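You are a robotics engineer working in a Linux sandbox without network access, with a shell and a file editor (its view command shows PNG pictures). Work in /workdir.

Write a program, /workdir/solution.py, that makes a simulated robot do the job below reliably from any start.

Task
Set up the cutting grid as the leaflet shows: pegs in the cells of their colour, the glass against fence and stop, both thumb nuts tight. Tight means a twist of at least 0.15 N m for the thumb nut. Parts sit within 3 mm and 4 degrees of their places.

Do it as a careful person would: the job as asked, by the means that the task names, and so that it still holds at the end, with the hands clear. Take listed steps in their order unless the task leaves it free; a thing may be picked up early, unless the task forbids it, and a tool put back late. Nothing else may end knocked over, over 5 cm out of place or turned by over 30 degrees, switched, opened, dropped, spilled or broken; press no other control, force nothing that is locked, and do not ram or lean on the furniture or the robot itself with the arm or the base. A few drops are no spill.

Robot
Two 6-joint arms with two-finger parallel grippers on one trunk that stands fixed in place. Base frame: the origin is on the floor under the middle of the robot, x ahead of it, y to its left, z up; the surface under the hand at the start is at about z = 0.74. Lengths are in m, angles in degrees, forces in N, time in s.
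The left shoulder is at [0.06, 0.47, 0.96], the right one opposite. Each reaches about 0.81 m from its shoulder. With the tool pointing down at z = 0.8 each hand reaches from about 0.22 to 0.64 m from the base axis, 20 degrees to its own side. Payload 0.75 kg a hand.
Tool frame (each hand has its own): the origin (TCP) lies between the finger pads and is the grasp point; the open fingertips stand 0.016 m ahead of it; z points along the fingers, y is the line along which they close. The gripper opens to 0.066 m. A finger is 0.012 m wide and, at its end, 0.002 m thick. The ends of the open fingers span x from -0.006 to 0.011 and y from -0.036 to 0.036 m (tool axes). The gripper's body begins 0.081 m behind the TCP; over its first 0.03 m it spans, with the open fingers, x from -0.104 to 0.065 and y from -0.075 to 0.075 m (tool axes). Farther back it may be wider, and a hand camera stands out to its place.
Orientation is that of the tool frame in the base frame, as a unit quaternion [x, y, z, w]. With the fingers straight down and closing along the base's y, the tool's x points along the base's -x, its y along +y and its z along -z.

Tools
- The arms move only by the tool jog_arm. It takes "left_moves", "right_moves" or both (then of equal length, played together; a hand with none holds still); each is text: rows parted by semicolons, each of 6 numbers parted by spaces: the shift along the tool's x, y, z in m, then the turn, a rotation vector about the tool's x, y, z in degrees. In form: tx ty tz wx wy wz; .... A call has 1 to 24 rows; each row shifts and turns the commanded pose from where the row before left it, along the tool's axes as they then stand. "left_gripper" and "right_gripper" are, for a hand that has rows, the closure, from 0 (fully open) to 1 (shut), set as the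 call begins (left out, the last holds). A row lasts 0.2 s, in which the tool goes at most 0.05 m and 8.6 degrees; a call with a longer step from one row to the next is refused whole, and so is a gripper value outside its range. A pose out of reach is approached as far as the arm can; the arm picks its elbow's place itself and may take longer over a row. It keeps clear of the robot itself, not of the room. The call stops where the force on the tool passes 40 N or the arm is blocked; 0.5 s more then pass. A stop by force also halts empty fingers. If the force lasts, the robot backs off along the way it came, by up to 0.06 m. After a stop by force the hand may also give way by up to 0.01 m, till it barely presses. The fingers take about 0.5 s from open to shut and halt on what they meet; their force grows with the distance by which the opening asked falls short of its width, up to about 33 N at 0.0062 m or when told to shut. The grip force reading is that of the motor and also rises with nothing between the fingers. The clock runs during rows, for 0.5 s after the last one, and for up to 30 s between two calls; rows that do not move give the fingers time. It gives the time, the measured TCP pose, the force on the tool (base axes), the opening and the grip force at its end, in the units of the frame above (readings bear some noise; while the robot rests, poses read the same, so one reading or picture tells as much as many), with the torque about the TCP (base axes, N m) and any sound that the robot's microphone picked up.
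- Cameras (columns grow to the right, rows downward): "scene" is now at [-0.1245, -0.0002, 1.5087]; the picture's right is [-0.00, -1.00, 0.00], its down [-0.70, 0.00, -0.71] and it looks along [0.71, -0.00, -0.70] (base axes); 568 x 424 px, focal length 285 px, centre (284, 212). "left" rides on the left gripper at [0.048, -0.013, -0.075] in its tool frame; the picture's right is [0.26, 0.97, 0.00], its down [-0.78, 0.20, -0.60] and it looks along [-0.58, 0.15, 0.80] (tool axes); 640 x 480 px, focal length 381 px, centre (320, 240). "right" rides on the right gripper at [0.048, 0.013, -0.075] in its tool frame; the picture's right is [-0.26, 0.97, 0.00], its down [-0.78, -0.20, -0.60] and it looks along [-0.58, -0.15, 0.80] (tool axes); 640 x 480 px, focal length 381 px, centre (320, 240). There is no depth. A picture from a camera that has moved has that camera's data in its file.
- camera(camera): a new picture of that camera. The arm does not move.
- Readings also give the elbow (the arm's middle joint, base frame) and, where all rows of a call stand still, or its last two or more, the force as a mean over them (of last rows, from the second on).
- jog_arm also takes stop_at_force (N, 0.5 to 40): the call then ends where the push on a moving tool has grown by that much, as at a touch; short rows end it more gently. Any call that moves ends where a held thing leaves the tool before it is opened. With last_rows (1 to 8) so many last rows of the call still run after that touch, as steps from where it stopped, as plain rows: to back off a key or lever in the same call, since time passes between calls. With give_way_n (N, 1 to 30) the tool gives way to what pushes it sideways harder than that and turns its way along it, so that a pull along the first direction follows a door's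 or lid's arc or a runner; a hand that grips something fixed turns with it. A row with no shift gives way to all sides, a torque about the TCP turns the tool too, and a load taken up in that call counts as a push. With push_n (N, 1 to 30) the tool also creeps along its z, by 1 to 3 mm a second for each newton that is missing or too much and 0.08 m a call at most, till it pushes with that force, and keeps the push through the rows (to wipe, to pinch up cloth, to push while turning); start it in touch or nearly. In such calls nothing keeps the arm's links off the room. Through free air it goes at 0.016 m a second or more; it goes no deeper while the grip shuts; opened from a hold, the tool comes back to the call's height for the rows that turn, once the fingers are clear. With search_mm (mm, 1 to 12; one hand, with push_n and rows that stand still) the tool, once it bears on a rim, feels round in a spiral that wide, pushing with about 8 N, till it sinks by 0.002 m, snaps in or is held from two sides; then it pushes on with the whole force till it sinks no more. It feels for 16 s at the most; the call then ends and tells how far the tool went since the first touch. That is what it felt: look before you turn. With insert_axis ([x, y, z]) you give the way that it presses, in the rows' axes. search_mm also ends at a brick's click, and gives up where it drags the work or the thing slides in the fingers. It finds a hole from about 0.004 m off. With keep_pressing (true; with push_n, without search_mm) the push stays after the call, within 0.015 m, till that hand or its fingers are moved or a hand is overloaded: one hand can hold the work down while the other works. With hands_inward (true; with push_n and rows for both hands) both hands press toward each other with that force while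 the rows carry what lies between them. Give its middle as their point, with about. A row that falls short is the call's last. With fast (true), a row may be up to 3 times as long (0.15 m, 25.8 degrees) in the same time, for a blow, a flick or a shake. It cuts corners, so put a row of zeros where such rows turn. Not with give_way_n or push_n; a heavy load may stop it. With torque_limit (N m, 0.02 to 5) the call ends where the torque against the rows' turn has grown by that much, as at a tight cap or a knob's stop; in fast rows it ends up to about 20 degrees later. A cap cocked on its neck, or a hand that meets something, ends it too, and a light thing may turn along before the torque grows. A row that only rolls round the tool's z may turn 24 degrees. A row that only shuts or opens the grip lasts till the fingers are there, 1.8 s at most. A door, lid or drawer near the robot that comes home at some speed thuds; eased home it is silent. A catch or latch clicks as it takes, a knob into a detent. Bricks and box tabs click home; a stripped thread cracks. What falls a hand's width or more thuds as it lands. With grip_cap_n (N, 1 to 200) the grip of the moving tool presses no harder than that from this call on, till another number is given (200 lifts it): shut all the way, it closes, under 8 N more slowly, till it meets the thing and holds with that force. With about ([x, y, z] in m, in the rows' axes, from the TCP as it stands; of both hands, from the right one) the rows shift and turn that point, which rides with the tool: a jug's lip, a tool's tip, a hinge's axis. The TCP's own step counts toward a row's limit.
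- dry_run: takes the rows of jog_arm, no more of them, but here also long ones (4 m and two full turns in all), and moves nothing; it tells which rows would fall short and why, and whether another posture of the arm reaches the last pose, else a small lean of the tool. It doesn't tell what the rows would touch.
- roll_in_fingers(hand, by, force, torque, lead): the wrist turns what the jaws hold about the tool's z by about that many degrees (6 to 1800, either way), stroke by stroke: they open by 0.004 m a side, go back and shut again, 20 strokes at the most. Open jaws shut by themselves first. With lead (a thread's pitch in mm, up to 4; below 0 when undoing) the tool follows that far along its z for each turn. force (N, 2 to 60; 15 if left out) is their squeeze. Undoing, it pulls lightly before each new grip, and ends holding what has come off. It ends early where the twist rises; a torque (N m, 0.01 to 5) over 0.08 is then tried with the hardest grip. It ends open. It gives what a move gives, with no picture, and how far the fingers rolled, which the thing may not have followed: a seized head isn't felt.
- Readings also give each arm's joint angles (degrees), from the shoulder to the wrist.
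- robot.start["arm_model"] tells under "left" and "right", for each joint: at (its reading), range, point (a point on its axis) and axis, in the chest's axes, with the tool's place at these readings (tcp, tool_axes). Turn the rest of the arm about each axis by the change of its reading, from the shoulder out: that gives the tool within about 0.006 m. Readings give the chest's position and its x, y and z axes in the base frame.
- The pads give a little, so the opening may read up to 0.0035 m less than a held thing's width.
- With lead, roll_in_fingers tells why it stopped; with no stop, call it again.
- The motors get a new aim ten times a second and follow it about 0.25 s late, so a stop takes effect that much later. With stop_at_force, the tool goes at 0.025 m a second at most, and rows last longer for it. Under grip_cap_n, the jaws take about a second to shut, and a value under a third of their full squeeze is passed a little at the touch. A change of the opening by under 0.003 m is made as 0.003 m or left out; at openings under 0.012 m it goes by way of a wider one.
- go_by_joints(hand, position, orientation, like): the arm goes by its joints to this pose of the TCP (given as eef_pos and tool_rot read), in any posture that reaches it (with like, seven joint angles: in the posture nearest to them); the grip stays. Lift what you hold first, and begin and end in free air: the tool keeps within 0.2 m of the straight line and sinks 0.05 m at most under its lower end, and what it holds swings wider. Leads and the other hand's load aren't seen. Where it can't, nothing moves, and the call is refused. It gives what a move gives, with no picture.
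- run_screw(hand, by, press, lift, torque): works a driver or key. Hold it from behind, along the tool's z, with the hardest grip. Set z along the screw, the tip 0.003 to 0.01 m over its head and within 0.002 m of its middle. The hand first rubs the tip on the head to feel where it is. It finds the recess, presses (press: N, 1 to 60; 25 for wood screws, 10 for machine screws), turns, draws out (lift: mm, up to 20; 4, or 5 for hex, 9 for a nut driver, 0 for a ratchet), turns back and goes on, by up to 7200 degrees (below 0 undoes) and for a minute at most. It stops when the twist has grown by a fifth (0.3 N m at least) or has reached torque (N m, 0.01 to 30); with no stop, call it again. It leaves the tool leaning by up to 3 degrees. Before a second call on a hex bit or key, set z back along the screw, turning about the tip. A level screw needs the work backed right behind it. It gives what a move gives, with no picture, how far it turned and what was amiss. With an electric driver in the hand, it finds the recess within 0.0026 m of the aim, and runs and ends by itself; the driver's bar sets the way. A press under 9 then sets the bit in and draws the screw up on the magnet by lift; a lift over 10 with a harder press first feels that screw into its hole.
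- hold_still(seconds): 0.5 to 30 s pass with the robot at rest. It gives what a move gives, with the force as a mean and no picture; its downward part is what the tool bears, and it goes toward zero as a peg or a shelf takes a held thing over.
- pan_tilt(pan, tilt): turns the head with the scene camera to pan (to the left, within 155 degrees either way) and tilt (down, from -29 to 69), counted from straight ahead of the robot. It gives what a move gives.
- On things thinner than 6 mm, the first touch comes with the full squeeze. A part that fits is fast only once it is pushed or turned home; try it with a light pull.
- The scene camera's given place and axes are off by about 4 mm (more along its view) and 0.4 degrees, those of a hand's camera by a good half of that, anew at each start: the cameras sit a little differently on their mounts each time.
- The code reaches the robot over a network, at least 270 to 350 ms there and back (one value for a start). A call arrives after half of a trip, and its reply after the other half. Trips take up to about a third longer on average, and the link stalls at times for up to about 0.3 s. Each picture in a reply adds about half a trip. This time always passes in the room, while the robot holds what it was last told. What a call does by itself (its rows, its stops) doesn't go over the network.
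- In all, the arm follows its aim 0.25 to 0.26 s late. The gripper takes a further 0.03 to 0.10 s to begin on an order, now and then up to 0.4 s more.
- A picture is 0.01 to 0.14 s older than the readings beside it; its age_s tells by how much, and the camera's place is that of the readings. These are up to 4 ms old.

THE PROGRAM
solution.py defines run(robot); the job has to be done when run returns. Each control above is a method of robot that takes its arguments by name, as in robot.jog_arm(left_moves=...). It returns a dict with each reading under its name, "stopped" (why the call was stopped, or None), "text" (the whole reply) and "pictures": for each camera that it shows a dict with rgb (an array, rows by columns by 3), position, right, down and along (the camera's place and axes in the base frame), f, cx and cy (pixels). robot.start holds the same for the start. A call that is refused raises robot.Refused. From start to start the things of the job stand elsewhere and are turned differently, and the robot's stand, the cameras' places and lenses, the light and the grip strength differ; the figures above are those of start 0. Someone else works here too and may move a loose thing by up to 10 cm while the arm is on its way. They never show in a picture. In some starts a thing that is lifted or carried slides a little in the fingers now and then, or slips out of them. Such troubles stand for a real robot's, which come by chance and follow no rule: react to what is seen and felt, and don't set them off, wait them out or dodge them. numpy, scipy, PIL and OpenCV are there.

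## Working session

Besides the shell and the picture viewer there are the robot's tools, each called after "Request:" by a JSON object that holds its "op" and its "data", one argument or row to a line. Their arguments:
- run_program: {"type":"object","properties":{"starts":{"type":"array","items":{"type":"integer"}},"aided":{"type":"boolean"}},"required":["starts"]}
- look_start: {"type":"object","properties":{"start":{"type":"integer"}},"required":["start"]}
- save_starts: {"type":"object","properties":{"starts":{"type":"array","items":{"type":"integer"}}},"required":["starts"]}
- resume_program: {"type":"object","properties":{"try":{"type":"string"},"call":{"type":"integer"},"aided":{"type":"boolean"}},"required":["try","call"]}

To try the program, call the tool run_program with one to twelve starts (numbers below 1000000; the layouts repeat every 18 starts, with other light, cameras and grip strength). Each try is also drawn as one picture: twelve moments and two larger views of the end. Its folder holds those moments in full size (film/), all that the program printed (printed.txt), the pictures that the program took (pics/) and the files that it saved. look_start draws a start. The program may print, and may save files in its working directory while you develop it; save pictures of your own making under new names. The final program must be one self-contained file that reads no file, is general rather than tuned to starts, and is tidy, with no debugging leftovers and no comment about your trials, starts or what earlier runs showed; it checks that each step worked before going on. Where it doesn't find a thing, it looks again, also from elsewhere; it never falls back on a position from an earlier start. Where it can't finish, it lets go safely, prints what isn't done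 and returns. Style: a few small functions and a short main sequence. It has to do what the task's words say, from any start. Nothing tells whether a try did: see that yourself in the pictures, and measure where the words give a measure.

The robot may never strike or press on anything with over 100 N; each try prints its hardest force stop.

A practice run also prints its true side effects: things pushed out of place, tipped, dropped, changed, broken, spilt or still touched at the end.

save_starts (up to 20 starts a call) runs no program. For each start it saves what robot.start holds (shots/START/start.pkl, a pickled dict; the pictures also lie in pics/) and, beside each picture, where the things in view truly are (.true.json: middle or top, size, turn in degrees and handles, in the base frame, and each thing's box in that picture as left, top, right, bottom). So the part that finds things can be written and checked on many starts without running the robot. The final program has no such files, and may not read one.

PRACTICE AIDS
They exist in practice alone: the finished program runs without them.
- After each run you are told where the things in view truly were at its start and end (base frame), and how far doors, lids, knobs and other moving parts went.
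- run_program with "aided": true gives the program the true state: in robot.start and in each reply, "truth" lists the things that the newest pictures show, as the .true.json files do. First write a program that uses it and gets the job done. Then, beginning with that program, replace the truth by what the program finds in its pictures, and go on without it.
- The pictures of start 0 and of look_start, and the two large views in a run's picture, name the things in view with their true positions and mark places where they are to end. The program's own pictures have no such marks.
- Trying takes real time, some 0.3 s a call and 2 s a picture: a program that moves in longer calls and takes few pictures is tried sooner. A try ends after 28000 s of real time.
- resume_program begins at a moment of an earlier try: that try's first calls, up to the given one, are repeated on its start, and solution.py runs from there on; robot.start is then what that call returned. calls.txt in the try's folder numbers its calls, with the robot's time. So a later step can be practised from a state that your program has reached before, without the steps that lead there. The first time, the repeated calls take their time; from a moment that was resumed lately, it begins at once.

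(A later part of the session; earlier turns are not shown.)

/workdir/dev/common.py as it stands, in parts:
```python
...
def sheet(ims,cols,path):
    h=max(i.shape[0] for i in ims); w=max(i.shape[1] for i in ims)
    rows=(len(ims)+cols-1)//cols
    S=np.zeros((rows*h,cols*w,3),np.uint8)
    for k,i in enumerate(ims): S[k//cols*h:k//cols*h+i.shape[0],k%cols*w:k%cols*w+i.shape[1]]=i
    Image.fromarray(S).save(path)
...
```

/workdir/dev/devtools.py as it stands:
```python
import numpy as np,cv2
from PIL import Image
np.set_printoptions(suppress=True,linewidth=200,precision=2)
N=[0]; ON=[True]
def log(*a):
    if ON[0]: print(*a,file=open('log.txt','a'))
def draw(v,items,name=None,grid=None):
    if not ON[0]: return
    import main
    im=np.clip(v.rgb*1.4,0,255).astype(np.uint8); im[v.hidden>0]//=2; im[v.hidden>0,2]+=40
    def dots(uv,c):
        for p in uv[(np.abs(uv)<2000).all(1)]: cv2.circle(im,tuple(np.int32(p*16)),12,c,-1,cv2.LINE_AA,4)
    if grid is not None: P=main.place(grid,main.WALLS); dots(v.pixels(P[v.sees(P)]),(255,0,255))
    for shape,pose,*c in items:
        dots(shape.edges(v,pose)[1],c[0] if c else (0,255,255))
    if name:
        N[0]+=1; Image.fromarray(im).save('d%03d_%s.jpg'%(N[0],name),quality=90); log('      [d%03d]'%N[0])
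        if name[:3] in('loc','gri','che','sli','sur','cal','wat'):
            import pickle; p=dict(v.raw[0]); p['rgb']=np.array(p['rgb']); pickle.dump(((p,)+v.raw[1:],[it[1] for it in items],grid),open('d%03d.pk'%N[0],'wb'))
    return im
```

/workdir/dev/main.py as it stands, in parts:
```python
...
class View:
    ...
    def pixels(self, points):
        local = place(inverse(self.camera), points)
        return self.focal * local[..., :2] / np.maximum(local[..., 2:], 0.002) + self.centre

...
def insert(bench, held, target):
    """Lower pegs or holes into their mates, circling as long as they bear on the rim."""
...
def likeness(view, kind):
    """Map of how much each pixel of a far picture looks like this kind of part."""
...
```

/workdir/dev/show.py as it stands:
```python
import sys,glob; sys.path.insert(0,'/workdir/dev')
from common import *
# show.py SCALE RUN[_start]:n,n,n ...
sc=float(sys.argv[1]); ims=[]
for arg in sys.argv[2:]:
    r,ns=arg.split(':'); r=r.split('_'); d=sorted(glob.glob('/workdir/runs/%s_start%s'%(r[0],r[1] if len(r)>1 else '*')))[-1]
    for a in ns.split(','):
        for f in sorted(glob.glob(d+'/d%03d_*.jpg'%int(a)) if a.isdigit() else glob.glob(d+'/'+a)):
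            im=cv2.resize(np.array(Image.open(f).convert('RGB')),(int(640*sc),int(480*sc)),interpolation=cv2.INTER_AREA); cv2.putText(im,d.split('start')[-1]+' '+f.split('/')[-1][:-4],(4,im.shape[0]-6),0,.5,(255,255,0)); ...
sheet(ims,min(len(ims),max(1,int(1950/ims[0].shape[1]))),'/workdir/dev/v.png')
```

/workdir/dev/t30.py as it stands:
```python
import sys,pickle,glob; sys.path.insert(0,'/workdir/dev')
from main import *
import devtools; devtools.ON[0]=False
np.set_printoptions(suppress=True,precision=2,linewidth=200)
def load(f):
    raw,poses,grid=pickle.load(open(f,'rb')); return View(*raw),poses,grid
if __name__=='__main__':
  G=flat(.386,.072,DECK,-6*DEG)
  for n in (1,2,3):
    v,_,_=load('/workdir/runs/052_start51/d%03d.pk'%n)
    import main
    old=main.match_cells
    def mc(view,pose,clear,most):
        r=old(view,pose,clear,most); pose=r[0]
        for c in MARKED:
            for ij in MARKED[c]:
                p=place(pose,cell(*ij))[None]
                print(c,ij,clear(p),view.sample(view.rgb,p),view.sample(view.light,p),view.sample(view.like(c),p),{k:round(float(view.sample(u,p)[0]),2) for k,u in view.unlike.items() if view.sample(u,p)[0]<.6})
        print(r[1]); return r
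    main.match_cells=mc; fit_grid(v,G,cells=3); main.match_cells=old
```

Request:
{"op": "run_program", "data": {
  "starts": [120,121,122,123,124,125,126,127,128,129,130,131],
  "aided": true
}}

```text
start 120: the program ran to its end; ended at 2243 s after 1141 calls; force stops 0; side effects: none; picture: runs/057_start120/film.png
truly, at the start (base frame, m): waffle cutting grid middle [0.438, -0.032, 0.748], turned -22.0 degrees; squaring fence middle [0.327, 0.255, 0.752], turned 95.0 degrees; glass stop middle [0.406, 0.167, 0.753], turned -137.0 degrees; bar foot middle [0.446, 0.272, 0.757], turned -10.0 degrees; bar foot middle [0.332, -0.307, 0.757], turned 98.0 degrees; long teal glass strip middle [0.567, 0.238, 0.759], turned -117.0 degrees; guide bar middle [0.537, -0.342, 0.747], turned 5.0 degrees; thumb nut middle [0.378, -0.323, 0.748], turned -171.0 degrees; thumb nut middle [0.431, -0.282, 0.748], turned -120.0 degrees
truly, at the end (base frame, m): waffle cutting grid middle [0.378, 0.036, 0.748], turned -23.0 degrees; squaring fence middle [0.286, 0.027, 0.758], turned 157.0 degrees; glass stop middle [0.27, 0.082, 0.759], turned 157.0 degrees; bar foot middle [0.41, 0.111, 0.763], turned -23.0 degrees; bar foot middle [0.346, -0.038, 0.763], turned -23.0 degrees; long teal glass strip middle [0.358, 0.034, 0.757], turned -23.0 degrees; guide bar middle [0.379, 0.036, 0.767], turned 157.0 degrees; thumb nut middle [0.378, -0.323, 0.748], turned -171.0 degrees; thumb nut middle [0.431, -0.282, 0.748], turned -120.0 degrees
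all recovered

start 121: the program ran to its end; ended at 334 s after 144 calls; force stops 0; side effects: none; picture: runs/057_start121/film.png
truly, at the start (base frame, m): waffle cutting grid middle [0.434, 0.103, 0.748], turned -3.0 degrees; squaring fence middle [0.318, 0.433, 0.752], turned 54.0 degrees; glass stop middle [0.569, 0.28, 0.753], turned -168.0 degrees; bar foot middle [0.36, 0.315, 0.757], turned 155.0 degrees; bar foot middle [0.436, -0.093, 0.757], turned 20.0 degrees; long teal glass strip middle [0.589, 0.409, 0.759], turned -84.0 degrees; guide bar middle [0.509, -0.231, 0.747], turned 111.0 degrees; thumb nut middle [0.6, -0.051, 0.748], turned -123.0 degrees; thumb nut middle [0.572, -0.126, 0.748], turned 84.0 degrees
truly, at the end (base frame, m): waffle cutting grid middle [0.434, 0.103, 0.748], turned -3.0 degrees; squaring fence middle [0.361, 0.132, 0.765], turned -23.0 degrees; glass stop middle [0.569, 0.28, 0.753], turned -168.0 degrees; bar foot middle [0.36, 0.315, 0.757], turned 155.0 degrees; bar foot middle [0.436, -0.093, 0.757], turned 20.0 degrees; long teal glass strip middle [0.589, 0.409, 0.759], turned -84.0 degrees; guide bar middle [0.509, -0.231, 0.747], turned 111.0 degrees; thumb nut middle [0.6, -0.051, 0.748], turned -123.0 degrees; thumb nut middle [0.572, -0.126, 0.748], turned 84.0 degrees; strip rest middle [0.589, 0.409, 0.749], turned -84.0 degrees
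STUCK fence the fence is not where it was seen

start 122: the program ran to its end; ended at 367 s after 155 calls; force stops 0; side effects: none; picture: runs/057_start122/film.png
truly, at the start (base frame, m): waffle cutting grid middle [0.438, 0.119, 0.748], turned -7.0 degrees; squaring fence middle [0.289, 0.444, 0.752], turned -105.0 degrees; glass stop middle [0.384, 0.282, 0.753], turned -105.0 degrees; bar foot middle [0.361, 0.516, 0.757], turned 143.0 degrees; bar foot middle [0.289, -0.048, 0.757], turned 0.0 degrees; long teal glass strip middle [0.581, 0.385, 0.759], turned -80.0 degrees; guide bar middle [0.48, -0.082, 0.747], turned -98.0 degrees; thumb nut middle [0.428, -0.18, 0.748], turned -61.0 degrees; thumb nut middle [0.564, -0.232, 0.748], turned -112.0 degrees
truly, at the end (base frame, m): waffle cutting grid middle [0.438, 0.119, 0.748], turned -7.0 degrees; squaring fence middle [0.415, 0.152, 0.765], turned -180.0 degrees; glass stop middle [0.384, 0.282, 0.753], turned -105.0 degrees; bar foot middle [0.361, 0.516, 0.757], turned 143.0 degrees; bar foot middle [0.289, -0.048, 0.757], turned 0.0 degrees; long teal glass strip middle [0.581, 0.385, 0.759], turned -80.0 degrees; guide bar middle [0.48, -0.082, 0.747], turned -98.0 degrees; thumb nut middle [0.428, -0.18, 0.748], turned -61.0 degrees; thumb nut middle [0.564, -0.232, 0.748], turned -112.0 degrees; strip rest middle [0.581, 0.385, 0.749], turned -80.0 degrees
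STUCK fence the fence is not where it was seen

start 123: the program ran to its end; ended at 338 s after 143 calls; force stops 0; side effects: none; picture: runs/057_start123/film.png
truly, at the start (base frame, m): waffle cutting grid middle [0.386, 0.072, 0.748], turned -6.0 degrees; squaring fence middle [0.329, 0.442, 0.752], turned 78.0 degrees; glass stop middle [0.416, 0.303, 0.753], turned -140.0 degrees; bar foot middle [0.276, 0.267, 0.757], turned -138.0 degrees; bar foot middle [0.469, -0.221, 0.757], turned -92.0 degrees; long teal glass strip middle [0.585, 0.313, 0.759], turned -127.0 degrees; guide bar middle [0.479, -0.094, 0.747], turned -86.0 degrees; thumb nut middle [0.296, -0.148, 0.748], turned -102.0 degrees; thumb nut middle [0.547, -0.196, 0.748], turned 144.0 degrees; strip rest middle [0.585, 0.313, 0.749], turned -127.0 degrees; cutting grid leaflet middle [0.718, -0.017, 0.873], turned -97.0 degrees
truly, at the end (base frame, m): waffle cutting grid middle [0.386, 0.072, 0.748], turned -6.0 degrees; squaring fence middle [0.307, 0.084, 0.765], turned -11.0 degrees; glass stop middle [0.416, 0.303, 0.753], turned -140.0 degrees; bar foot middle [0.276, 0.267, 0.757], turned -138.0 degrees; bar foot middle [0.469, -0.221, 0.757], turned -92.0 degrees; long teal glass strip middle [0.585, 0.313, 0.759], turned -127.0 degrees; guide bar middle [0.479, -0.094, 0.747], turned -86.0 degrees; thumb nut middle [0.296, -0.148, 0.748], turned -102.0 degrees; thumb nut middle [0.547, -0.196, 0.748], turned 144.0 degrees
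STUCK fence the grid is not where it was seen

start 124: the program ran to its end; ended at 1978 s after 992 calls; force stops 2, the hardest at 47 N; side effects: none; picture: runs/057_start124/film.png
truly, at the start (base frame, m): waffle cutting grid middle [0.39, 0.006, 0.748], turned -99.0 degrees; squaring fence middle [0.326, 0.314, 0.752], turned 28.0 degrees; glass stop middle [0.304, 0.23, 0.753], turned 34.0 degrees; bar foot middle [0.677, 0.299, 0.757], turned 78.0 degrees; bar foot middle [0.54, -0.19, 0.757], turned 4.0 degrees; long teal glass strip middle [0.477, 0.322, 0.759], turned -78.0 degrees; guide bar middle [0.599, -0.333, 0.747], turned 56.0 degrees; thumb nut middle [0.471, -0.24, 0.748], turned -9.0 degrees; thumb nut middle [0.426, -0.349, 0.748], turned -147.0 degrees; strip rest middle [0.477, 0.322, 0.749], turned -78.0 degrees; cutting grid leaflet middle [0.736, 0.013, 0.873], turned -109.0 degrees
truly, at the end (base frame, m): waffle cutting grid middle [0.397, 0.342, 0.76], turned -89.0 degrees; squaring fence middle [0.35, 0.422, 0.765], turned -89.0 degrees; glass stop middle [0.395, 0.458, 0.771], turned 91.0 degrees; bar foot middle [0.315, 0.34, 0.767], turned -89.0 degrees; bar foot middle [0.476, 0.342, 0.785], turned -89.0 degrees; long teal glass strip middle [0.385, 0.364, 0.768], turned 90.0 degrees; guide bar middle [0.354, -0.153, 0.747], turned 56.0 degrees; thumb nut middle [0.471, -0.242, 0.748], turned -9.0 degrees; thumb nut middle [0.426, -0.349, 0.748], turned -147.0 degrees; strip rest middle [0.477, 0.322, 0.749], turned -78.0 degrees
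STUCK bar there is no room to slide the grid within reach

start 125: the program ran to its end; ended at 405 s after 186 calls; force stops 0; side effects: none; picture: runs/057_start125/film.png
truly, at the start (base frame, m): waffle cutting grid middle [0.469, 0.105, 0.748], turned -92.0 degrees; squaring fence middle [0.339, 0.326, 0.752], turned -109.0 degrees; glass stop middle [0.315, 0.232, 0.753], turned -126.0 degrees; bar foot middle [0.288, 0.046, 0.757], turned 153.0 degrees; bar foot middle [0.27, -0.151, 0.757], turned -125.0 degrees; long teal glass strip middle [0.559, 0.384, 0.759], turned -72.0 degrees; guide bar middle [0.388, -0.157, 0.747], turned -168.0 degrees; thumb nut middle [0.515, -0.112, 0.748], turned 20.0 degrees; thumb nut middle [0.531, -0.234, 0.748], turned 112.0 degrees
truly, at the end (base frame, m): waffle cutting grid middle [0.47, 0.104, 0.748], turned -92.0 degrees; squaring fence middle [0.432, 0.329, 0.749], turned -173.0 degrees; glass stop middle [0.473, 0.221, 0.759], turned -92.0 degrees; bar foot middle [0.288, 0.046, 0.757], turned 153.0 degrees; bar foot middle [0.27, -0.151, 0.757], turned -125.0 degrees; long teal glass strip middle [0.559, 0.384, 0.759], turned -72.0 degrees; guide bar middle [0.388, -0.157, 0.747], turned -168.0 degrees; thumb nut middle [0.515, -0.112, 0.748], turned 20.0 degrees; thumb nut middle [0.531, -0.234, 0.748], turned 112.0 degrees; strip rest middle [0.559, 0.384, 0.749], turned -72.0 degrees
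STUCK fence the fence is not where it was seen

start 126: the program ran to its end; ended at 541 s after 247 calls; force stops 0; side effects: none; picture: runs/057_start126/film.png
truly, at the start (base frame, m): waffle cutting grid middle [0.442, 0.059, 0.748], turned -89.0 degrees; squaring fence middle [0.465, 0.409, 0.752], turned 10.0 degrees; glass stop middle [0.401, 0.3, 0.753], turned 136.0 degrees; bar foot middle [0.291, 0.423, 0.757], turned 175.0 degrees; bar foot middle [0.347, -0.175, 0.757], turned -10.0 degrees; long teal glass strip middle [0.567, 0.329, 0.759], turned -92.0 degrees; guide bar middle [0.464, -0.308, 0.747], turned -58.0 degrees; thumb nut middle [0.53, -0.143, 0.748], turned -130.0 degrees; thumb nut middle [0.587, -0.15, 0.748], turned -90.0 degrees; strip rest middle [0.567, 0.329, 0.749], turned -92.0 degrees
truly, at the end (base frame, m): waffle cutting grid middle [0.442, 0.059, 0.748], turned -89.0 degrees; squaring fence middle [0.441, 0.22, 0.749], turned -177.0 degrees; glass stop middle [0.439, 0.175, 0.759], turned -89.0 degrees; bar foot middle [0.291, 0.423, 0.757], turned 175.0 degrees; bar foot middle [0.347, -0.175, 0.757], turned -10.0 degrees; long teal glass strip middle [0.567, 0.329, 0.759], turned -92.0 degrees; guide bar middle [0.464, -0.308, 0.747], turned -58.0 degrees; thumb nut middle [0.53, -0.143, 0.748], turned -130.0 degrees; thumb nut middle [0.587, -0.15, 0.748], turned -90.0 degrees
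STUCK fence the fence is not in sight

start 127: the program ran to its end; ended at 924 s after 453 calls; force stops 0; side effects: none; picture: runs/057_start127/film.png
truly, at the start (base frame, m): waffle cutting grid middle [0.43, 0.106, 0.748], turned 12.0 degrees; squaring fence middle [0.331, 0.502, 0.752], turned -127.0 degrees; glass stop middle [0.421, 0.283, 0.753], turned 5.0 degrees; bar foot middle [0.341, 0.317, 0.757], turned 174.0 degrees; bar foot middle [0.525, -0.126, 0.757], turned -7.0 degrees; long teal glass strip middle [0.561, 0.396, 0.759], turned -89.0 degrees; guide bar middle [0.607, -0.231, 0.747], turned -128.0 degrees; thumb nut middle [0.593, -0.116, 0.748], turned -26.0 degrees; thumb nut middle [0.39, -0.097, 0.748], turned 145.0 degrees; strip rest middle [0.561, 0.396, 0.749], turned -89.0 degrees; cutting grid leaflet middle [0.748, 0.165, 0.873], turned -98.0 degrees
truly, at the end (base frame, m): waffle cutting grid middle [0.43, 0.107, 0.748], turned 12.0 degrees; squaring fence middle [0.4, 0.532, 0.752], turned -164.0 degrees; glass stop middle [0.412, 0.325, 0.753], turned 64.0 degrees; bar foot middle [0.341, 0.317, 0.757], turned 174.0 degrees; bar foot middle [0.525, -0.126, 0.757], turned -7.0 degrees; long teal glass strip middle [0.561, 0.396, 0.759], turned -89.0 degrees; guide bar middle [0.607, -0.231, 0.747], turned -128.0 degrees; thumb nut middle [0.593, -0.116, 0.748], turned -26.0 degrees; thumb nut middle [0.39, -0.097, 0.748], turned 145.0 degrees; strip rest middle [0.561, 0.396, 0.749], turned -89.0 degrees
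STUCK None the fingers did not get the fence

start 128: the program ran to its end; ended at 589 s after 279 calls; force stops 0; side effects: none; picture: runs/057_start128/film.png
truly, at the start (base frame, m): waffle cutting grid middle [0.491, 0.047, 0.748], turned -96.0 degrees; squaring fence middle [0.333, 0.345, 0.752], turned 41.0 degrees; glass stop middle [0.462, 0.313, 0.753], turned 77.0 degrees; bar foot middle [0.461, 0.422, 0.757], turned 149.0 degrees; bar foot middle [0.321, -0.087, 0.757], turned -145.0 degrees; long teal glass strip middle [0.539, 0.356, 0.759], turned -94.0 degrees; guide bar middle [0.589, -0.3, 0.747], turned 63.0 degrees; thumb nut middle [0.496, -0.172, 0.748], turned 27.0 degrees; thumb nut middle [0.345, -0.216, 0.748], turned -104.0 degrees; strip rest middle [0.539, 0.356, 0.749], turned -94.0 degrees
truly, at the end (base frame, m): waffle cutting grid middle [0.492, 0.045, 0.748], turned -96.0 degrees; squaring fence middle [0.52, 0.218, 0.749], turned -172.0 degrees; glass stop middle [0.505, 0.162, 0.759], turned 84.0 degrees; bar foot middle [0.461, 0.422, 0.757], turned 149.0 degrees; bar foot middle [0.321, -0.087, 0.757], turned -145.0 degrees; long teal glass strip middle [0.539, 0.356, 0.759], turned -94.0 degrees; guide bar middle [0.589, -0.3, 0.747], turned 63.0 degrees; thumb nut middle [0.496, -0.172, 0.748], turned 27.0 degrees; thumb nut middle [0.345, -0.216, 0.748], turned -104.0 degrees; strip rest middle [0.539, 0.356, 0.749], turned -94.0 degrees
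STUCK fence the fence is not where it was seen

start 129: the program ran to its end; ended at 527 s after 244 calls; force stops 1, the hardest at 40 N; side effects: none; picture: runs/057_start129/film.png
truly, at the start (base frame, m): waffle cutting grid middle [0.503, 0.109, 0.748], turned -85.0 degrees; squaring fence middle [0.295, 0.282, 0.752], turned 94.0 degrees; glass stop middle [0.503, 0.301, 0.753], turned 39.0 degrees; bar foot middle [0.422, 0.365, 0.757], turned -132.0 degrees; bar foot middle [0.568, -0.261, 0.757], turned 58.0 degrees; long teal glass strip middle [0.608, 0.395, 0.759], turned -100.0 degrees; guide bar middle [0.476, -0.165, 0.747], turned 110.0 degrees; thumb nut middle [0.27, -0.042, 0.748], turned 24.0 degrees; thumb nut middle [0.461, -0.27, 0.748], turned -24.0 degrees
truly, at the end (base frame, m): waffle cutting grid middle [0.506, 0.105, 0.748], turned -85.0 degrees; squaring fence middle [0.494, 0.338, 0.749], turned 52.0 degrees; glass stop middle [0.496, 0.222, 0.759], turned 95.0 degrees; bar foot middle [0.422, 0.365, 0.757], turned -132.0 degrees; bar foot middle [0.568, -0.261, 0.757], turned 58.0 degrees; long teal glass strip middle [0.608, 0.395, 0.759], turned -100.0 degrees; guide bar middle [0.476, -0.165, 0.747], turned 110.0 degrees; thumb nut middle [0.27, -0.042, 0.748], turned 24.0 degrees; thumb nut middle [0.461, -0.27, 0.748], turned -24.0 degrees
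STUCK fence the fence is not where it was seen

start 130: the program ran to its end; ended at 1563 s after 728 calls; force stops 0; side effects: none; picture: runs/057_start130/film.png
truly, at the start (base frame, m): waffle cutting grid middle [0.402, -0.096, 0.748], turned -94.0 degrees; squaring fence middle [0.443, 0.325, 0.752], turned 139.0 degrees; glass stop middle [0.46, 0.143, 0.753], turned -167.0 degrees; bar foot middle [0.37, 0.182, 0.757], turned -91.0 degrees; bar foot middle [0.31, -0.416, 0.757], turned -27.0 degrees; long teal glass strip middle [0.556, 0.21, 0.759], turned -90.0 degrees; guide bar middle [0.54, -0.361, 0.747], turned 28.0 degrees; thumb nut middle [0.433, -0.283, 0.748], turned -176.0 degrees; thumb nut middle [0.326, -0.297, 0.748], turned 140.0 degrees; strip rest middle [0.556, 0.21, 0.749], turned -90.0 degrees
truly, at the end (base frame, m): waffle cutting grid middle [0.384, -0.082, 0.748], turned -95.0 degrees; squaring fence middle [0.347, -0.006, 0.768], turned 86.0 degrees; glass stop middle [0.394, 0.035, 0.759], turned -95.0 degrees; bar foot middle [0.37, 0.182, 0.757], turned -91.0 degrees; bar foot middle [0.31, -0.416, 0.757], turned -27.0 degrees; long teal glass strip middle [0.556, 0.21, 0.759], turned -90.0 degrees; guide bar middle [0.54, -0.361, 0.747], turned 28.0 degrees; thumb nut middle [0.433, -0.283, 0.748], turned -176.0 degrees; thumb nut middle [0.326, -0.297, 0.748], turned 140.0 degrees
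STUCK None the fence does not sit right

start 131: the program ran to its end; ended at 649 s after 310 calls; force stops 0; side effects: none; picture: runs/057_start131/film.png
truly, at the start (base frame, m): waffle cutting grid middle [0.51, 0.001, 0.748], turned -100.0 degrees; squaring fence middle [0.309, 0.263, 0.752], turned -86.0 degrees; glass stop middle [0.407, 0.232, 0.753], turned 88.0 degrees; bar foot middle [0.502, 0.343, 0.757], turned 77.0 degrees; bar foot middle [0.686, -0.284, 0.757], turned -151.0 degrees; long teal glass strip middle [0.59, 0.296, 0.759], turned -90.0 degrees; guide bar middle [0.344, -0.316, 0.747], turned 163.0 degrees; thumb nut middle [0.498, -0.229, 0.748], turned 76.0 degrees; thumb nut middle [0.47, -0.327, 0.748], turned 48.0 degrees; strip rest middle [0.59, 0.296, 0.749], turned -90.0 degrees; cutting grid leaflet middle [0.764, 0.113, 0.873], turned -90.0 degrees
truly, at the end (base frame, m): waffle cutting grid middle [0.387, -0.015, 0.748], turned -100.0 degrees; squaring fence middle [0.458, 0.167, 0.749], turned -59.0 degrees; glass stop middle [0.406, 0.1, 0.759], turned 81.0 degrees; bar foot middle [0.502, 0.343, 0.757], turned 77.0 degrees; bar foot middle [0.686, -0.284, 0.757], turned -151.0 degrees; long teal glass strip middle [0.59, 0.296, 0.759], turned -90.0 degrees; guide bar middle [0.344, -0.316, 0.747], turned 163.0 degrees; thumb nut middle [0.498, -0.229, 0.748], turned 76.0 degrees; thumb nut middle [0.47, -0.327, 0.748], turned 48.0 degrees
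STUCK fence the fingers did not get the fence
```

```bash
cd /workdir/dev; W=150 ./lx 057 127 'did not get the fence' 16 12; echo ======; W=130 ./ls_ 057 130 | grep -v -E 'survey|grasp' | sed -n '8,34p'
```

```text
DROP fence 0.54
TROUBLE test drop 
  survey [-0.15  0.3   0.66]
  scene stop [(array([0.41, 0.33]), 1.76)]
  scene fence [(array([0.39, 0.25]), 1.66)]
  scene foot [(array([ 0.53, -0.13]), 1.77), (array([0.34, 0.32]), 1.88)]
  scene glass [(array([0.57, 0.4 ]), 1.81)]
  scene bar [(array([ 0.61, -0.23]), 1.7)]
  scene nut [(array([ 0.6 , -0.12]), 1.72), (array([ 0.39, -0.1 ]), 1.71)] [d006]
===== job fence left [0.39 0.25] [0.36 0.04]
   grid fit 828 850 misfit 0.0 [ 0.  -0.1 -0.1 -0.   0.  -0. ] [d007]
  locate fence 0.85 0.85 [3.49 4.46 0.   0.   0.   0.76] z 0.0 [d008]
  grasp 0.7 along 0.014 pitch 0 [-33.9   39.52  99.73  -0.    40.75 -28.66] [-55.82  57.55  62.33  -0.    60.14 -68.16] 0.11
  locate fence 0.93 0.86 [-3.34 -3.5  -0.    0.   -0.    0.12] z 0.0 [d009]
   press -0.0 [-0.9 -0.5  4.2]
  at grasp [-1.21  1.47  0.46  0.19  0.18  0.05] [-0.9 -0.5  4.2]
TROUBLE the fingers did not get the fence 
  survey [-0.17  0.44  0.67]
  scene stop [(array([0.41, 0.33]), 1.77)]
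  scene fence [(array([0.4 , 0.25]), 1.67)]
  scene foot [(array([ 0.53, -0.13]), 1.76), (array([0.34, 0.32]), 1.88)]
  scene glass [(array([0.57, 0.4 ]), 1.8)]
  scene bar [(array([ 0.61, -0.23]), 1.69)]
  scene nut [(array([ 0.6 , -0.12]), 1.72), (array([ 0.39, -0.1 ]), 1.71)] [d010]
===== job fence left [0.4  0.25] [0.36 0.04]
   grid fit 803 823 misfit 0.0 [-0.1 -0.3  0.2 -0.  -0.   0. ] [d011]
  locate fence 0.96 0.97 [ 0.48  4.12 -1.62  0.66  1.6   0.49] z -1.6 [d012]
  grasp 0.6 along 0.014 pitch 0 [-33.73  40.57  98.01  -0.51  43.11 -27.84] [-55.85  57.54  62.3    0.    60.15 -68.19] 0.105
  locate fence 0.99 0.71 [ 3.02 -2.74 -3.52 -0.05  3.35  1.09] z -5.1 [d013]
======
  CHECK stop 1 [0.41 0.03 0.47]
TRUTH grid(384 -83 -95) stop[-117 -0 -10 0]
===== job fence left [0.43 0.32] [ 0.34 -0.  ]
TROUBLE the fence is not where it was seen 
TRUTH grid(384 -83 -95) stop[-117 -0 -10 0]
===== job fence left [0.48 0.36] [ 0.34 -0.  ]
TROUBLE test drop 
TRUTH grid(384 -83 -95) TILT fence 180 at [0.247, 0.072, 0.752] stop[-117 -0 -10 0]
===== job fence left [0.23 0.06] [ 0.34 -0.  ]
  CHECK fence 1 [14.56  2.1   1.56]
TROUBLE the fence does not sit right 
TRUTH grid(384 -82 -95) fence[-67 -43 0 1] TILT fence 180 at [0.347, -0.012, 0.768] stop[-116 -0 -10 0]
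===== job fence left [ 0.34 -0.  ] [ 0.34 -0.  ]
TROUBLE the fence has slipped in the fingers 
===== aside fence False [0.42 0.48]
TRUTH grid(384 -82 -95) TILT fence 180 at [0.416, 0.486, 0.752] stop[-116 -0 -10 0]
===== job fence left [0.4  0.48] [ 0.34 -0.  ]
TROUBLE test drop 
TRUTH grid(384 -82 -95) TILT fence 168 at [0.337, 0.099, 0.762] stop[-116 -0 -10 0]
===== job fence left [0.33 0.1 ] [ 0.34 -0.  ]
TROUBLE the fence has slipped in the fingers 
===== aside fence False [0.42 0.48]
TRUTH grid(384 -82 -95) TILT fence 180 at [0.415, 0.479, 0.752] stop[-116 -0 -10 0]
===== job fence left [0.4  0.47] [ 0.34 -0.  ]
  CHECK fence 1 [12.6   3.86  0.47]
TROUBLE the fence does not sit right 
TRUTH grid(384 -82 -95) fence[-68 -41 0 1] TILT fence 180 at [0.349, -0.011, 0.768] stop[-116 -0 -10 0]
```

```bash
cd /workdir/dev; for s in 120 124; do echo == $s; grep -E 'DROP|RECOV|TROUBLE|UNSEAT|CHECK|TILT' ../runs/057_start$s/log.txt | grep -v 'test drop' | sed 's/.*TILT/TILT/' | cut -c1-70 | uniq | tr '\n' ';'; echo; done
```

```text
== 120
DROP fence 0.84;TROUBLE the fence has slipped in the fingers ;RECOVERED fence fails 2;  CHECK fence 1 [ 0.61  0.09 -0.03];  CHECK stop 1 [-0.16 -0.23 -0.5 ];  CHECK foot 1 [0.59 0.01 0.34];  CHECK foot 1 [0.41 0.67 0.34];TROUBLE the left arm was stopped on its way ;TILT glass 14 at [0.475, 0.114, 0.755];TROUBLE the glass has slipped in the fingers ;TILT glass 14 at [0.474, 0.115, 0.755];DROP glass 0.47;TROUBLE the glass has slipped in the fingers ;TILT glass 12 at [0.466, 0.109, 0.757];RECOVERED glass fails 1;DROP glass 0.99;RECOVERED glass fails 0;  CHECK glass 1 [-0.08  0.25 -0.33];UNSEAT glass;TROUBLE the fingers did not get the glass ;TROUBLE the glass has slipped in the fingers ;DROP glass 0.72;TILT glass 14 at [0.384, 0.067, 0.764];TROUBLE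 the glass has slipped in the fingers ;TILT glass 15 at [0.382, 0.07, 0.764];TROUBLE the glass has slipped in the fingers ;TILT glass 15 at [0.383, 0.071, 0.764];RECOVERED glass fails 2;  CHECK glass 1 [-0.14 -0.27 -0.31];DROP bar 0.36;TILT bar 10 at [0.505, -0.273, 0.757];RECOVERED bar fails 0;DROP bar 0.56;RECOVERED bar fails 0;DROP bar 0.88;TROUBLE the bar is not where it was seen ;TROUBLE the fingers did not get into the grid ;RECOVERED bar fails 2;  CHECK bar 0.96 [-0.35 -0.63 -0.26];UNSEAT bar;TROUBLE the bar has slipped in the fingers ;DROP bar 0.67;TILT bar 30 at [0.36, 0.112, 0.769];RECOVERED bar fails 0;TROUBLE the bar has slipped in the fingers ;  CHECK bar 0.96 [ 0.32 -0.58 -0.32];
== 124
TROUBLE the stop has slipped in the fingers ;  CHECK stop 1 [0.15 0.04 0.01];DROP fence 0.37;RECOVERED fence fails 0;DROP fence 0.31;RECOVERED fence fails 0;TROUBLE the fence has slipped in the fingers ;  CHECK fence 1 [ 1.56  0.04 -0.03];  CHECK foot 1 [-0.67  0.63 -0.1 ];  CHECK foot 1 [ 0.03 -0.18  0.01];DROP glass 0.98;RECOVERED glass fails 0;  CHECK glass 1 [-0.25  0.35 -0.54];UNSEAT glass;DROP glass 0.64;TILT glass 5 at [0.343, -0.083, 0.763];RECOVERED glass fails 0;TROUBLE the right arm was stopped on its way ;TILT glass 6 at [0.338, -0.028, 0.767];DROP glass 0.61;RECOVERED glass fails 0;  CHECK glass 1 [-0.36  0.41 -0.54];UNSEAT glass;DROP glass 0.5;RECOVERED glass fails 0;  CHECK glass 1 [-0.49  0.48 -0.61];TROUBLE the glass does not sit right ;TROUBLE the fingers did not get the glass ;  CHECK glass 1 [-0.08  0.3  -0.09];DROP bar 0.4;RECOVERED bar fails 0;DROP bar 0.43;RECOVERED bar fails 0;DROP bar 0.65;RECOVERED bar fails 0;  CHECK bar 0.94 [ 1.2  -0.23  0.14];UNSEAT bar;DROP bar 0.41;TILT bar 17 at [0.348, -0.164, 0.756];TROUBLE the bar is not where it was seen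 ;TILT bar 17 at [0.348, -0.164, 0.756];TROUBLE the bar has slipped in the fingers ;TILT glass 6 at [0.385, 0.364, 0.768] rest[21 80 -40 11];TROUBLE there is no room to slide the grid within reach ;TILT glass 6 at [0.385, 0.364, 0.768] rest[21 80 -40 11];TROUBLE there is no room to slide the grid within reach ;TILT glass 6 at [0.385, 0.364, 0.768] rest[21 80 -40 11];TROUBLE there is no room to slide the grid within reach ;TILT glass 6 at [0.385, 0.364, 0.768] rest[21 80 -40 11];
```

```bash
cd /workdir/dev; W=120 ./lx 057 120 'stopped on its way' 8 16 | grep -v scene; echo ....; W=120 ./lx 057 120 'did not get the glass' 9 18| grep -v scene; echo ....;  W=120 ./lx 057 124 'TILT bar 17' 0 16 2 | grep -v scene;
```

```text
   grid fit 792 792 misfit 0.0 [ 1.7 -0.9  0.1 -0.  -0.  -0.1] [d066]
  locate glass 1.0 0.99 [ 4.39  3.34 -1.41  2.29  1.51 -2.03] z 16.6 [d067]
  grasp 1.1 along -0.01 pitch 0 [-26.29  69.44  39.23   1.48  73.68  89.29] [-55.34  65.13  47.87  -0.01  66.98 -32.72] 
  locate glass 1.0 1.0 [-1.41  0.44 -0.5  -2.18 -1.35 -1.09] z 16.1 [d068]
   press -0.1 [-8.9  3.9  2.8]
  at grasp [-0.55  0.59  0.4  -0.36 -0.29 -0.01] [-8.9  3.9  2.8]
  gripped glass 0.049 [ 0.    0.54  0.   -0.47 -0.    0.12] row -0.5011164613564736 [d069]
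  in hand glass 0.049 0.12
TROUBLE the left arm was stopped on its way 
TRUTH grid(389 21 -22) fence[-82 -44 -10 0] stop[-117 1 -10 -0] foot[1 81 -10 0] foot[-0 -80 -10 -1] TILT glass 14 at [0
  survey [-1.13 -1.6   0.61]
===== job glass left [0.47 0.11] [0.37 0.02]
   grid fit 786 791 misfit 1.0 [-0.2  0.1  0.1  0.  -0.  -0. ] [d074]
  locate glass 1.0 0.98 [  4.47   1.19  -7.3  -13.31   4.3   -3.59] z 10.7 [d075]
  grasp 1.4 along -0.01 pitch 0 [-35.49  64.28  51.83 -15.43  60.92  17.3 ] [-55.36  65.07  47.98   0.02  66.92 -32.75] 
  locate glass 1.0 0.97 [-2.51  0.73  2.08  0.25  0.71  0.19] z 12.8 [d076]
   press 0.5 [-1.   0.3  3.6]
   press -0.7 [0.1 0.7 3.3]
  at grasp [-1.   -0.31 -0.15  0.01 -0.03 -0.09] [0.1 0.7 3.3]
....
===== job glass left [0.36 0.02] [0.36 0.02]
   grid fit 625 776 misfit 0.0 [ 0.1  0.2 -0.1  0.   0.   0. ] [d112]
  locate glass 0.97 0.97 [-15.59  13.12  15.88  -0.21  -0.02  -0.33] z 31.9 [d113]
  grasp 0.8 along 0.01 pitch 0 [-56.3   58.    58.71  -0.12  63.05 -33.16] [-55.73  63.76  50.61   0.    65.61 -33.01] 0
  locate glass 0.59 0.59 [  0.36 -10.26   0.01  -0.     0.     0.03] z 31.9 [d114]
   press 0.5 [ 0.5 -1.4  1.8]
   press -0.3 [ 0.8 -0.6  5.1]
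  at grasp [-0.87 -0.14  0.19 -0.13 -0.15 -0.09] [ 0.8 -0.6  5.1]
TROUBLE the fingers did not get the glass 
TRUTH grid(383 24 -22) fence[-82 -44 -10 0] stop[-117 1 -10 -0] foot[1 81 -10 0] foot[-1 -81 -10 -1] glass[-23 -10 0 -1]
  survey [-0.59 -0.46 -0.28]
===== job glass left [0.35 0.02] [0.36 0.02]
   grid fit 628 778 misfit 0.0 [ 0.3  0.1 -0.   0.  -0.  -0. ] [d116]
  locate glass 0.96 0.94 [ 7.49  2.4   1.51  0.03  2.65 -0.22] z 17.5 [d117]
  grasp 2.5 along -0.01 pitch 0 [-54.69  65.59  46.79  -2.3   69.2  -29.62] [-55.7   63.77  50.61   0.03  65.6  -32.96] 
  locate glass 1.0 0.88 [-2.85  1.5   1.14  0.71 -0.83  1.01] z 18.7 [d118]
  at grasp [-1.24  1.67 -0.9   0.48 -0.12  0.1 ] [ 1.3 -0.9  1.8]
  gripped glass 0.049 [ 0.    1.11  0.   -0.49 -0.   -0.24] row -1.1554701217894685 [d119]
  in hand glass 0.049 nan [d120]
TROUBLE the glass has slipped in the fingers 
===== aside glass True None
   press 2.3 [ 0.9 -3.3  4.5]
   press 0.5 [ 0.8 -2.1  4.9]
   press 0.3 [ 0.5 -0.4  7.2]
....
TRUTH grid(344 9 -98) fence[-82 -45 -10 0] stop[-117 1 -10 0] foot[0 -81 -10 0] foot[1 81 -10 0] glass[-23 -11 0 -1] TIL
  survey [1.44 0.11 0.6 ]
===== job bar left [0.46 0.13] [0.34 0.01]
   grid fit 591 594 misfit 0.0 [ 0.  -0.1 -0.2  0.   0.   0. ] [d188]
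  locate bar 0.67 0.71 [-70.87  -0.34 -16.66   6.24  -1.3    9.37] z 1.3 [d189]
  grasp 15.0 along -0.02 pitch 0 [-46.18  55.14  70.37   5.79  58.64 -40.76] [-56.99  64.59  47.08   0.    68.35 -48.4 ]
  locate bar 0.72 0.83 [  4.77  -0.05 -19.32  -9.33  -0.73  -0.55] z -18.0 [d190]
   press 17.4 [-2.2  2.4  5. ]
   press 17.6 [-3.   3.1  7.8]
  at grasp [ 4.03 -3.66 18.09 -1.25 -1.18 -0.63] [-3.   3.1  7.8]
  at grasp [ 3.63 -4.78 17.89 -1.12 -0.82  0.17] [-1.5  1.3 32.9]
  at grasp [ 3.81 -4.98 18.18 -0.79 -0.96 -0.05] [-3.5  3.1 13.8]
  gripped bar 0.0207 [ 0.   -6.21  0.    0.63 -0.   -0.14] row nan [d191]
```

```bash
cd /workdir/dev; python show.py 0.72 057_120:75,76,77,78,113,114,119,120 057_124:187,189,190,191;  W=120 ./lx 057 120 'stopped on its way' 0 40 | grep -v scene | sed -n 12,22p
```

```text
  gripped glass 0.049 [ 0.   -0.51  0.   -0.1  -0.    0.  ] row -1.0575687956146493 [d077] [d078]
TROUBLE the glass has slipped in the fingers 
TRUTH grid(389 21 -22) fence[-82 -44 -10 0] stop[-117 1 -10 -0] foot[1 81 -10 0] foot[-0 -80 -10 -1] TILT glass 14 at [0
  survey [-0.89 -1.7   0.62]
===== job glass left [0.47 0.11] [0.36 0.02]
   grid fit 768 772 misfit 0.0 [ 0.2 -0.1  0.1 -0.  -0.  -0. ] [d083]
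  locate glass 1.0 0.94 [  3.25   1.8   -6.71 -12.93   4.56  -3.49] z 11.3 [d084]
  grasp 3.4 along -0.01 pitch 0 [-35.61  64.3   51.62 -15.14  61.45  16.86] [-55.35  65.11  47.89   0.02  66.96 -32.73] 
  locate glass 1.0 0.96 [-2.33  1.14  1.48  0.08  0.31  0.08] z 12.8 [d085]
   press 1.2 [ 0.4 -0.8  3.8]
   press -0.6 [-0.8  1.6  3.2]
```

View /workdir/dev/v.png

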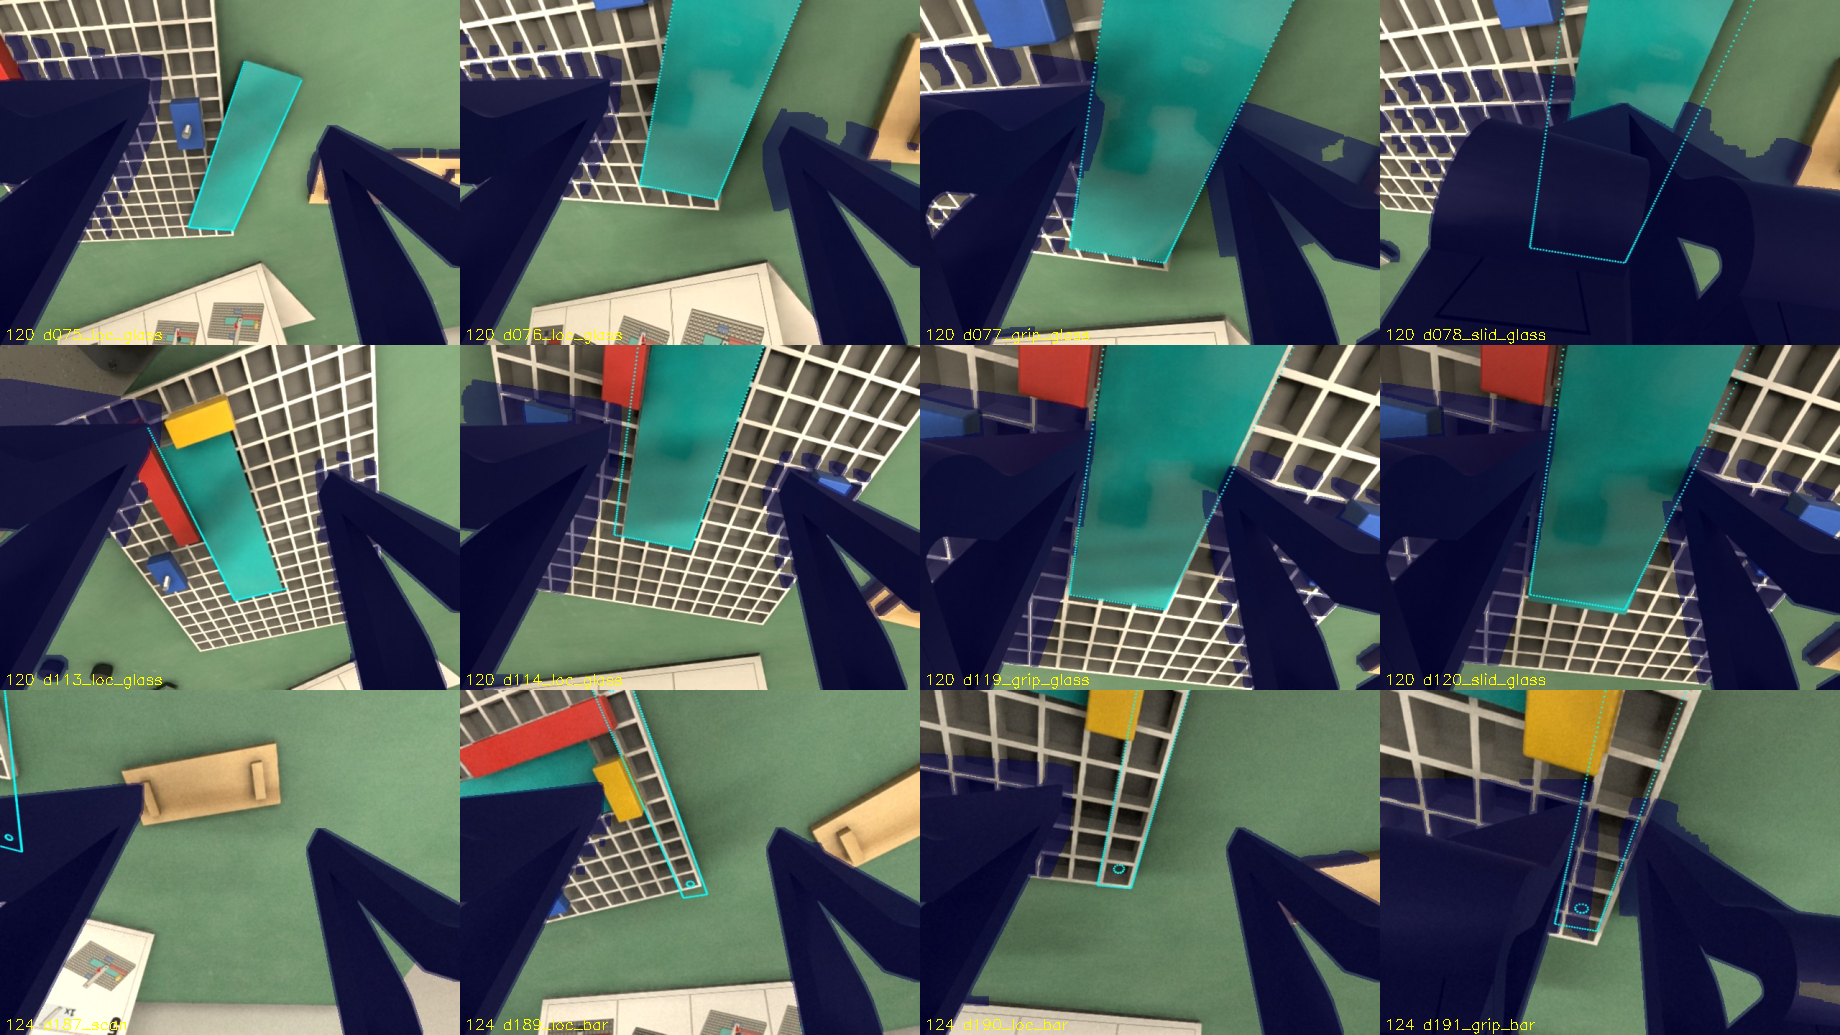

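```bash
cd /workdir/dev; W=120 ./lx 057 124 'TILT bar 17' 0 12 1 ; W=120 ./lx 057 124 'TILT bar 17' 0 5 2; W=120 ./lx 057 120 'bar is not where' 8 22 | grep -v 'scene nut'
```

```text
TRUTH grid(344 9 -98) fence[-82 -45 -10 0] stop[-117 1 -10 0] foot[0 -81 -10 0] foot[1 81 -10 0] glass[-23 -11 0 -1] TIL
  survey [1.48 0.36 0.64]
  scene bar []
  scene nut [(array([ 0.47, -0.24]), 1.73), (array([ 0.42, -0.35]), 1.76)] [d179]
  scene bar [] [d180]
  scene bar [] [d181]
  scene bar [(array([0.4 , 0.03]), 0.44)] [d182]
===== job bar left [0.4  0.03] [0.34 0.01]
   grid fit 591 596 misfit 0.0 [ 0.   0.3  0.5  0.  -0.1  0. ] [d183]
  locate bar 0.06 0.21 [50.56 38.72 15.    0.    0.   14.31] z 33.0 [d184]
TROUBLE the bar is not where it was seen 
TRUTH grid(344 9 -98) fence[-82 -45 -10 0] stop[-117 1 -10 0] foot[0 -81 -10 0] foot[1 81 -10 0] glass[-23 -11 0 -1] TIL
  survey [1.44 0.11 0.6 ]
TRUTH grid(344 9 -98) fence[-82 -45 -10 0] stop[-117 1 -10 0] foot[0 -81 -10 0] foot[1 81 -10 0] glass[-23 -11 0 -1] TIL
  survey [1.44 0.11 0.6 ]
  scene bar []
  scene nut [(array([ 0.47, -0.24]), 1.73), (array([ 0.42, -0.35]), 1.76)] [d185]
  scene bar [] [d186]
  scene bar [(array([0.46, 0.13]), 1.5)] [d187]
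  scene bar []
  scene bar [] [d165]
  scene bar [] [d166]
  scene bar [(array([ 0.35, -0.06]), 0.48)] [d167]
===== job bar right [ 0.35 -0.06] [ 0.39 -0.1 ]
   grid fit 492 540 misfit 0.0 [ 0.1 -0.1 -0.1 -0.  -0.  -0. ] [d168]
  locate bar -0.12 0.29 [-10.82 -16.21   0.     0.     0.    -4.79] z 18.0 [d169]
TROUBLE the bar is not where it was seen 
TRUTH grid(384 -99 -23) fence[-81 -45 -10 0] stop[-117 -1 -10 -0] foot[-1 81 -10 0] foot[0 -80 -10 1] glass[-24 -11 0 0]
  survey [-0.75 -1.82 -0.28]
  scene bar []
  scene bar [(array([0.21, 0.57]), 1.62)] [d171]
  scene bar [] [d172]
  scene bar [] [d173]
  scene bar [(array([0.41, 0.01]), 0.57), (array([ 0.4 , -0.13]), 0.6), (array([1.05, 0.2 ]), 1.64)] [d174]
===== job bar left [1.05 0.2 ] [ 0.39 -0.1 ]
===== slide [0.   0.14 0.  ] from [ 0.39 -0.1 ] blocking []
   grid fit 553 620 misfit 0.0 [-0.2  0.2  0.5 -0.1 -0.  -0. ] [d175]
   grid fit 169 185 misfit 0.0 [-0.7 -0.1 -0.6 -0.   0.1 -0.1]
   press 10.6 [-7.4  8.   5.4]
   press 7.5 [-6.3  7.5  5.1]
   press 5.7 [-8.2  9.   5.7]
   press 5.6 [-6.3  8.1  8. ]
   press 5.2 [-6.2  8.  10.3]
  in cell [ 3.58 -5.93  5.22 -1.28 -0.76 -0.13] [-6.2  8.  10.3]
TROUBLE the fingers did not get into the grid 
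TRUTH grid(384 -99 -23) fence[-81 -45 -10 0] stop[-117 -1 -10 -0] foot[-1 81 -10 0] foot[1 -81 -10 1] glass[-24 -11 0 0]
  survey [ 0.14 -1.93 -0.18]
  scene bar []
```

```bash
cd /workdir/dev; cat > /tmp/q.py <<'E'
import sys,glob; sys.path.insert(0,'/workdir/dev')
from t30 import *
from common import sheet
ims=[]
for f in ('057_start124/d179','057_start120/d164','056_start103/d079'):
    v,P,_=load('/workdir/runs/'+f+'.pk'); c=v.pixels(P[-1][:3,3]).astype(int); sl=np.s_[c[1]-55:c[1]+55,c[0]-60:c[0]+90]
    for im in (np.clip(v.rgb*1.5,0,255),np.dstack([likeness(v,'bar')*255]*3)):
        ims.append(cv2.resize(im[sl].astype(np.uint8),None,fx=4,fy=4,interpolation=cv2.INTER_NEAREST))
sheet(ims[::2]+ims[1::2],3,'/workdir/dev/v.png')
E
python /tmp/q.py
```

```text
(no output)
```

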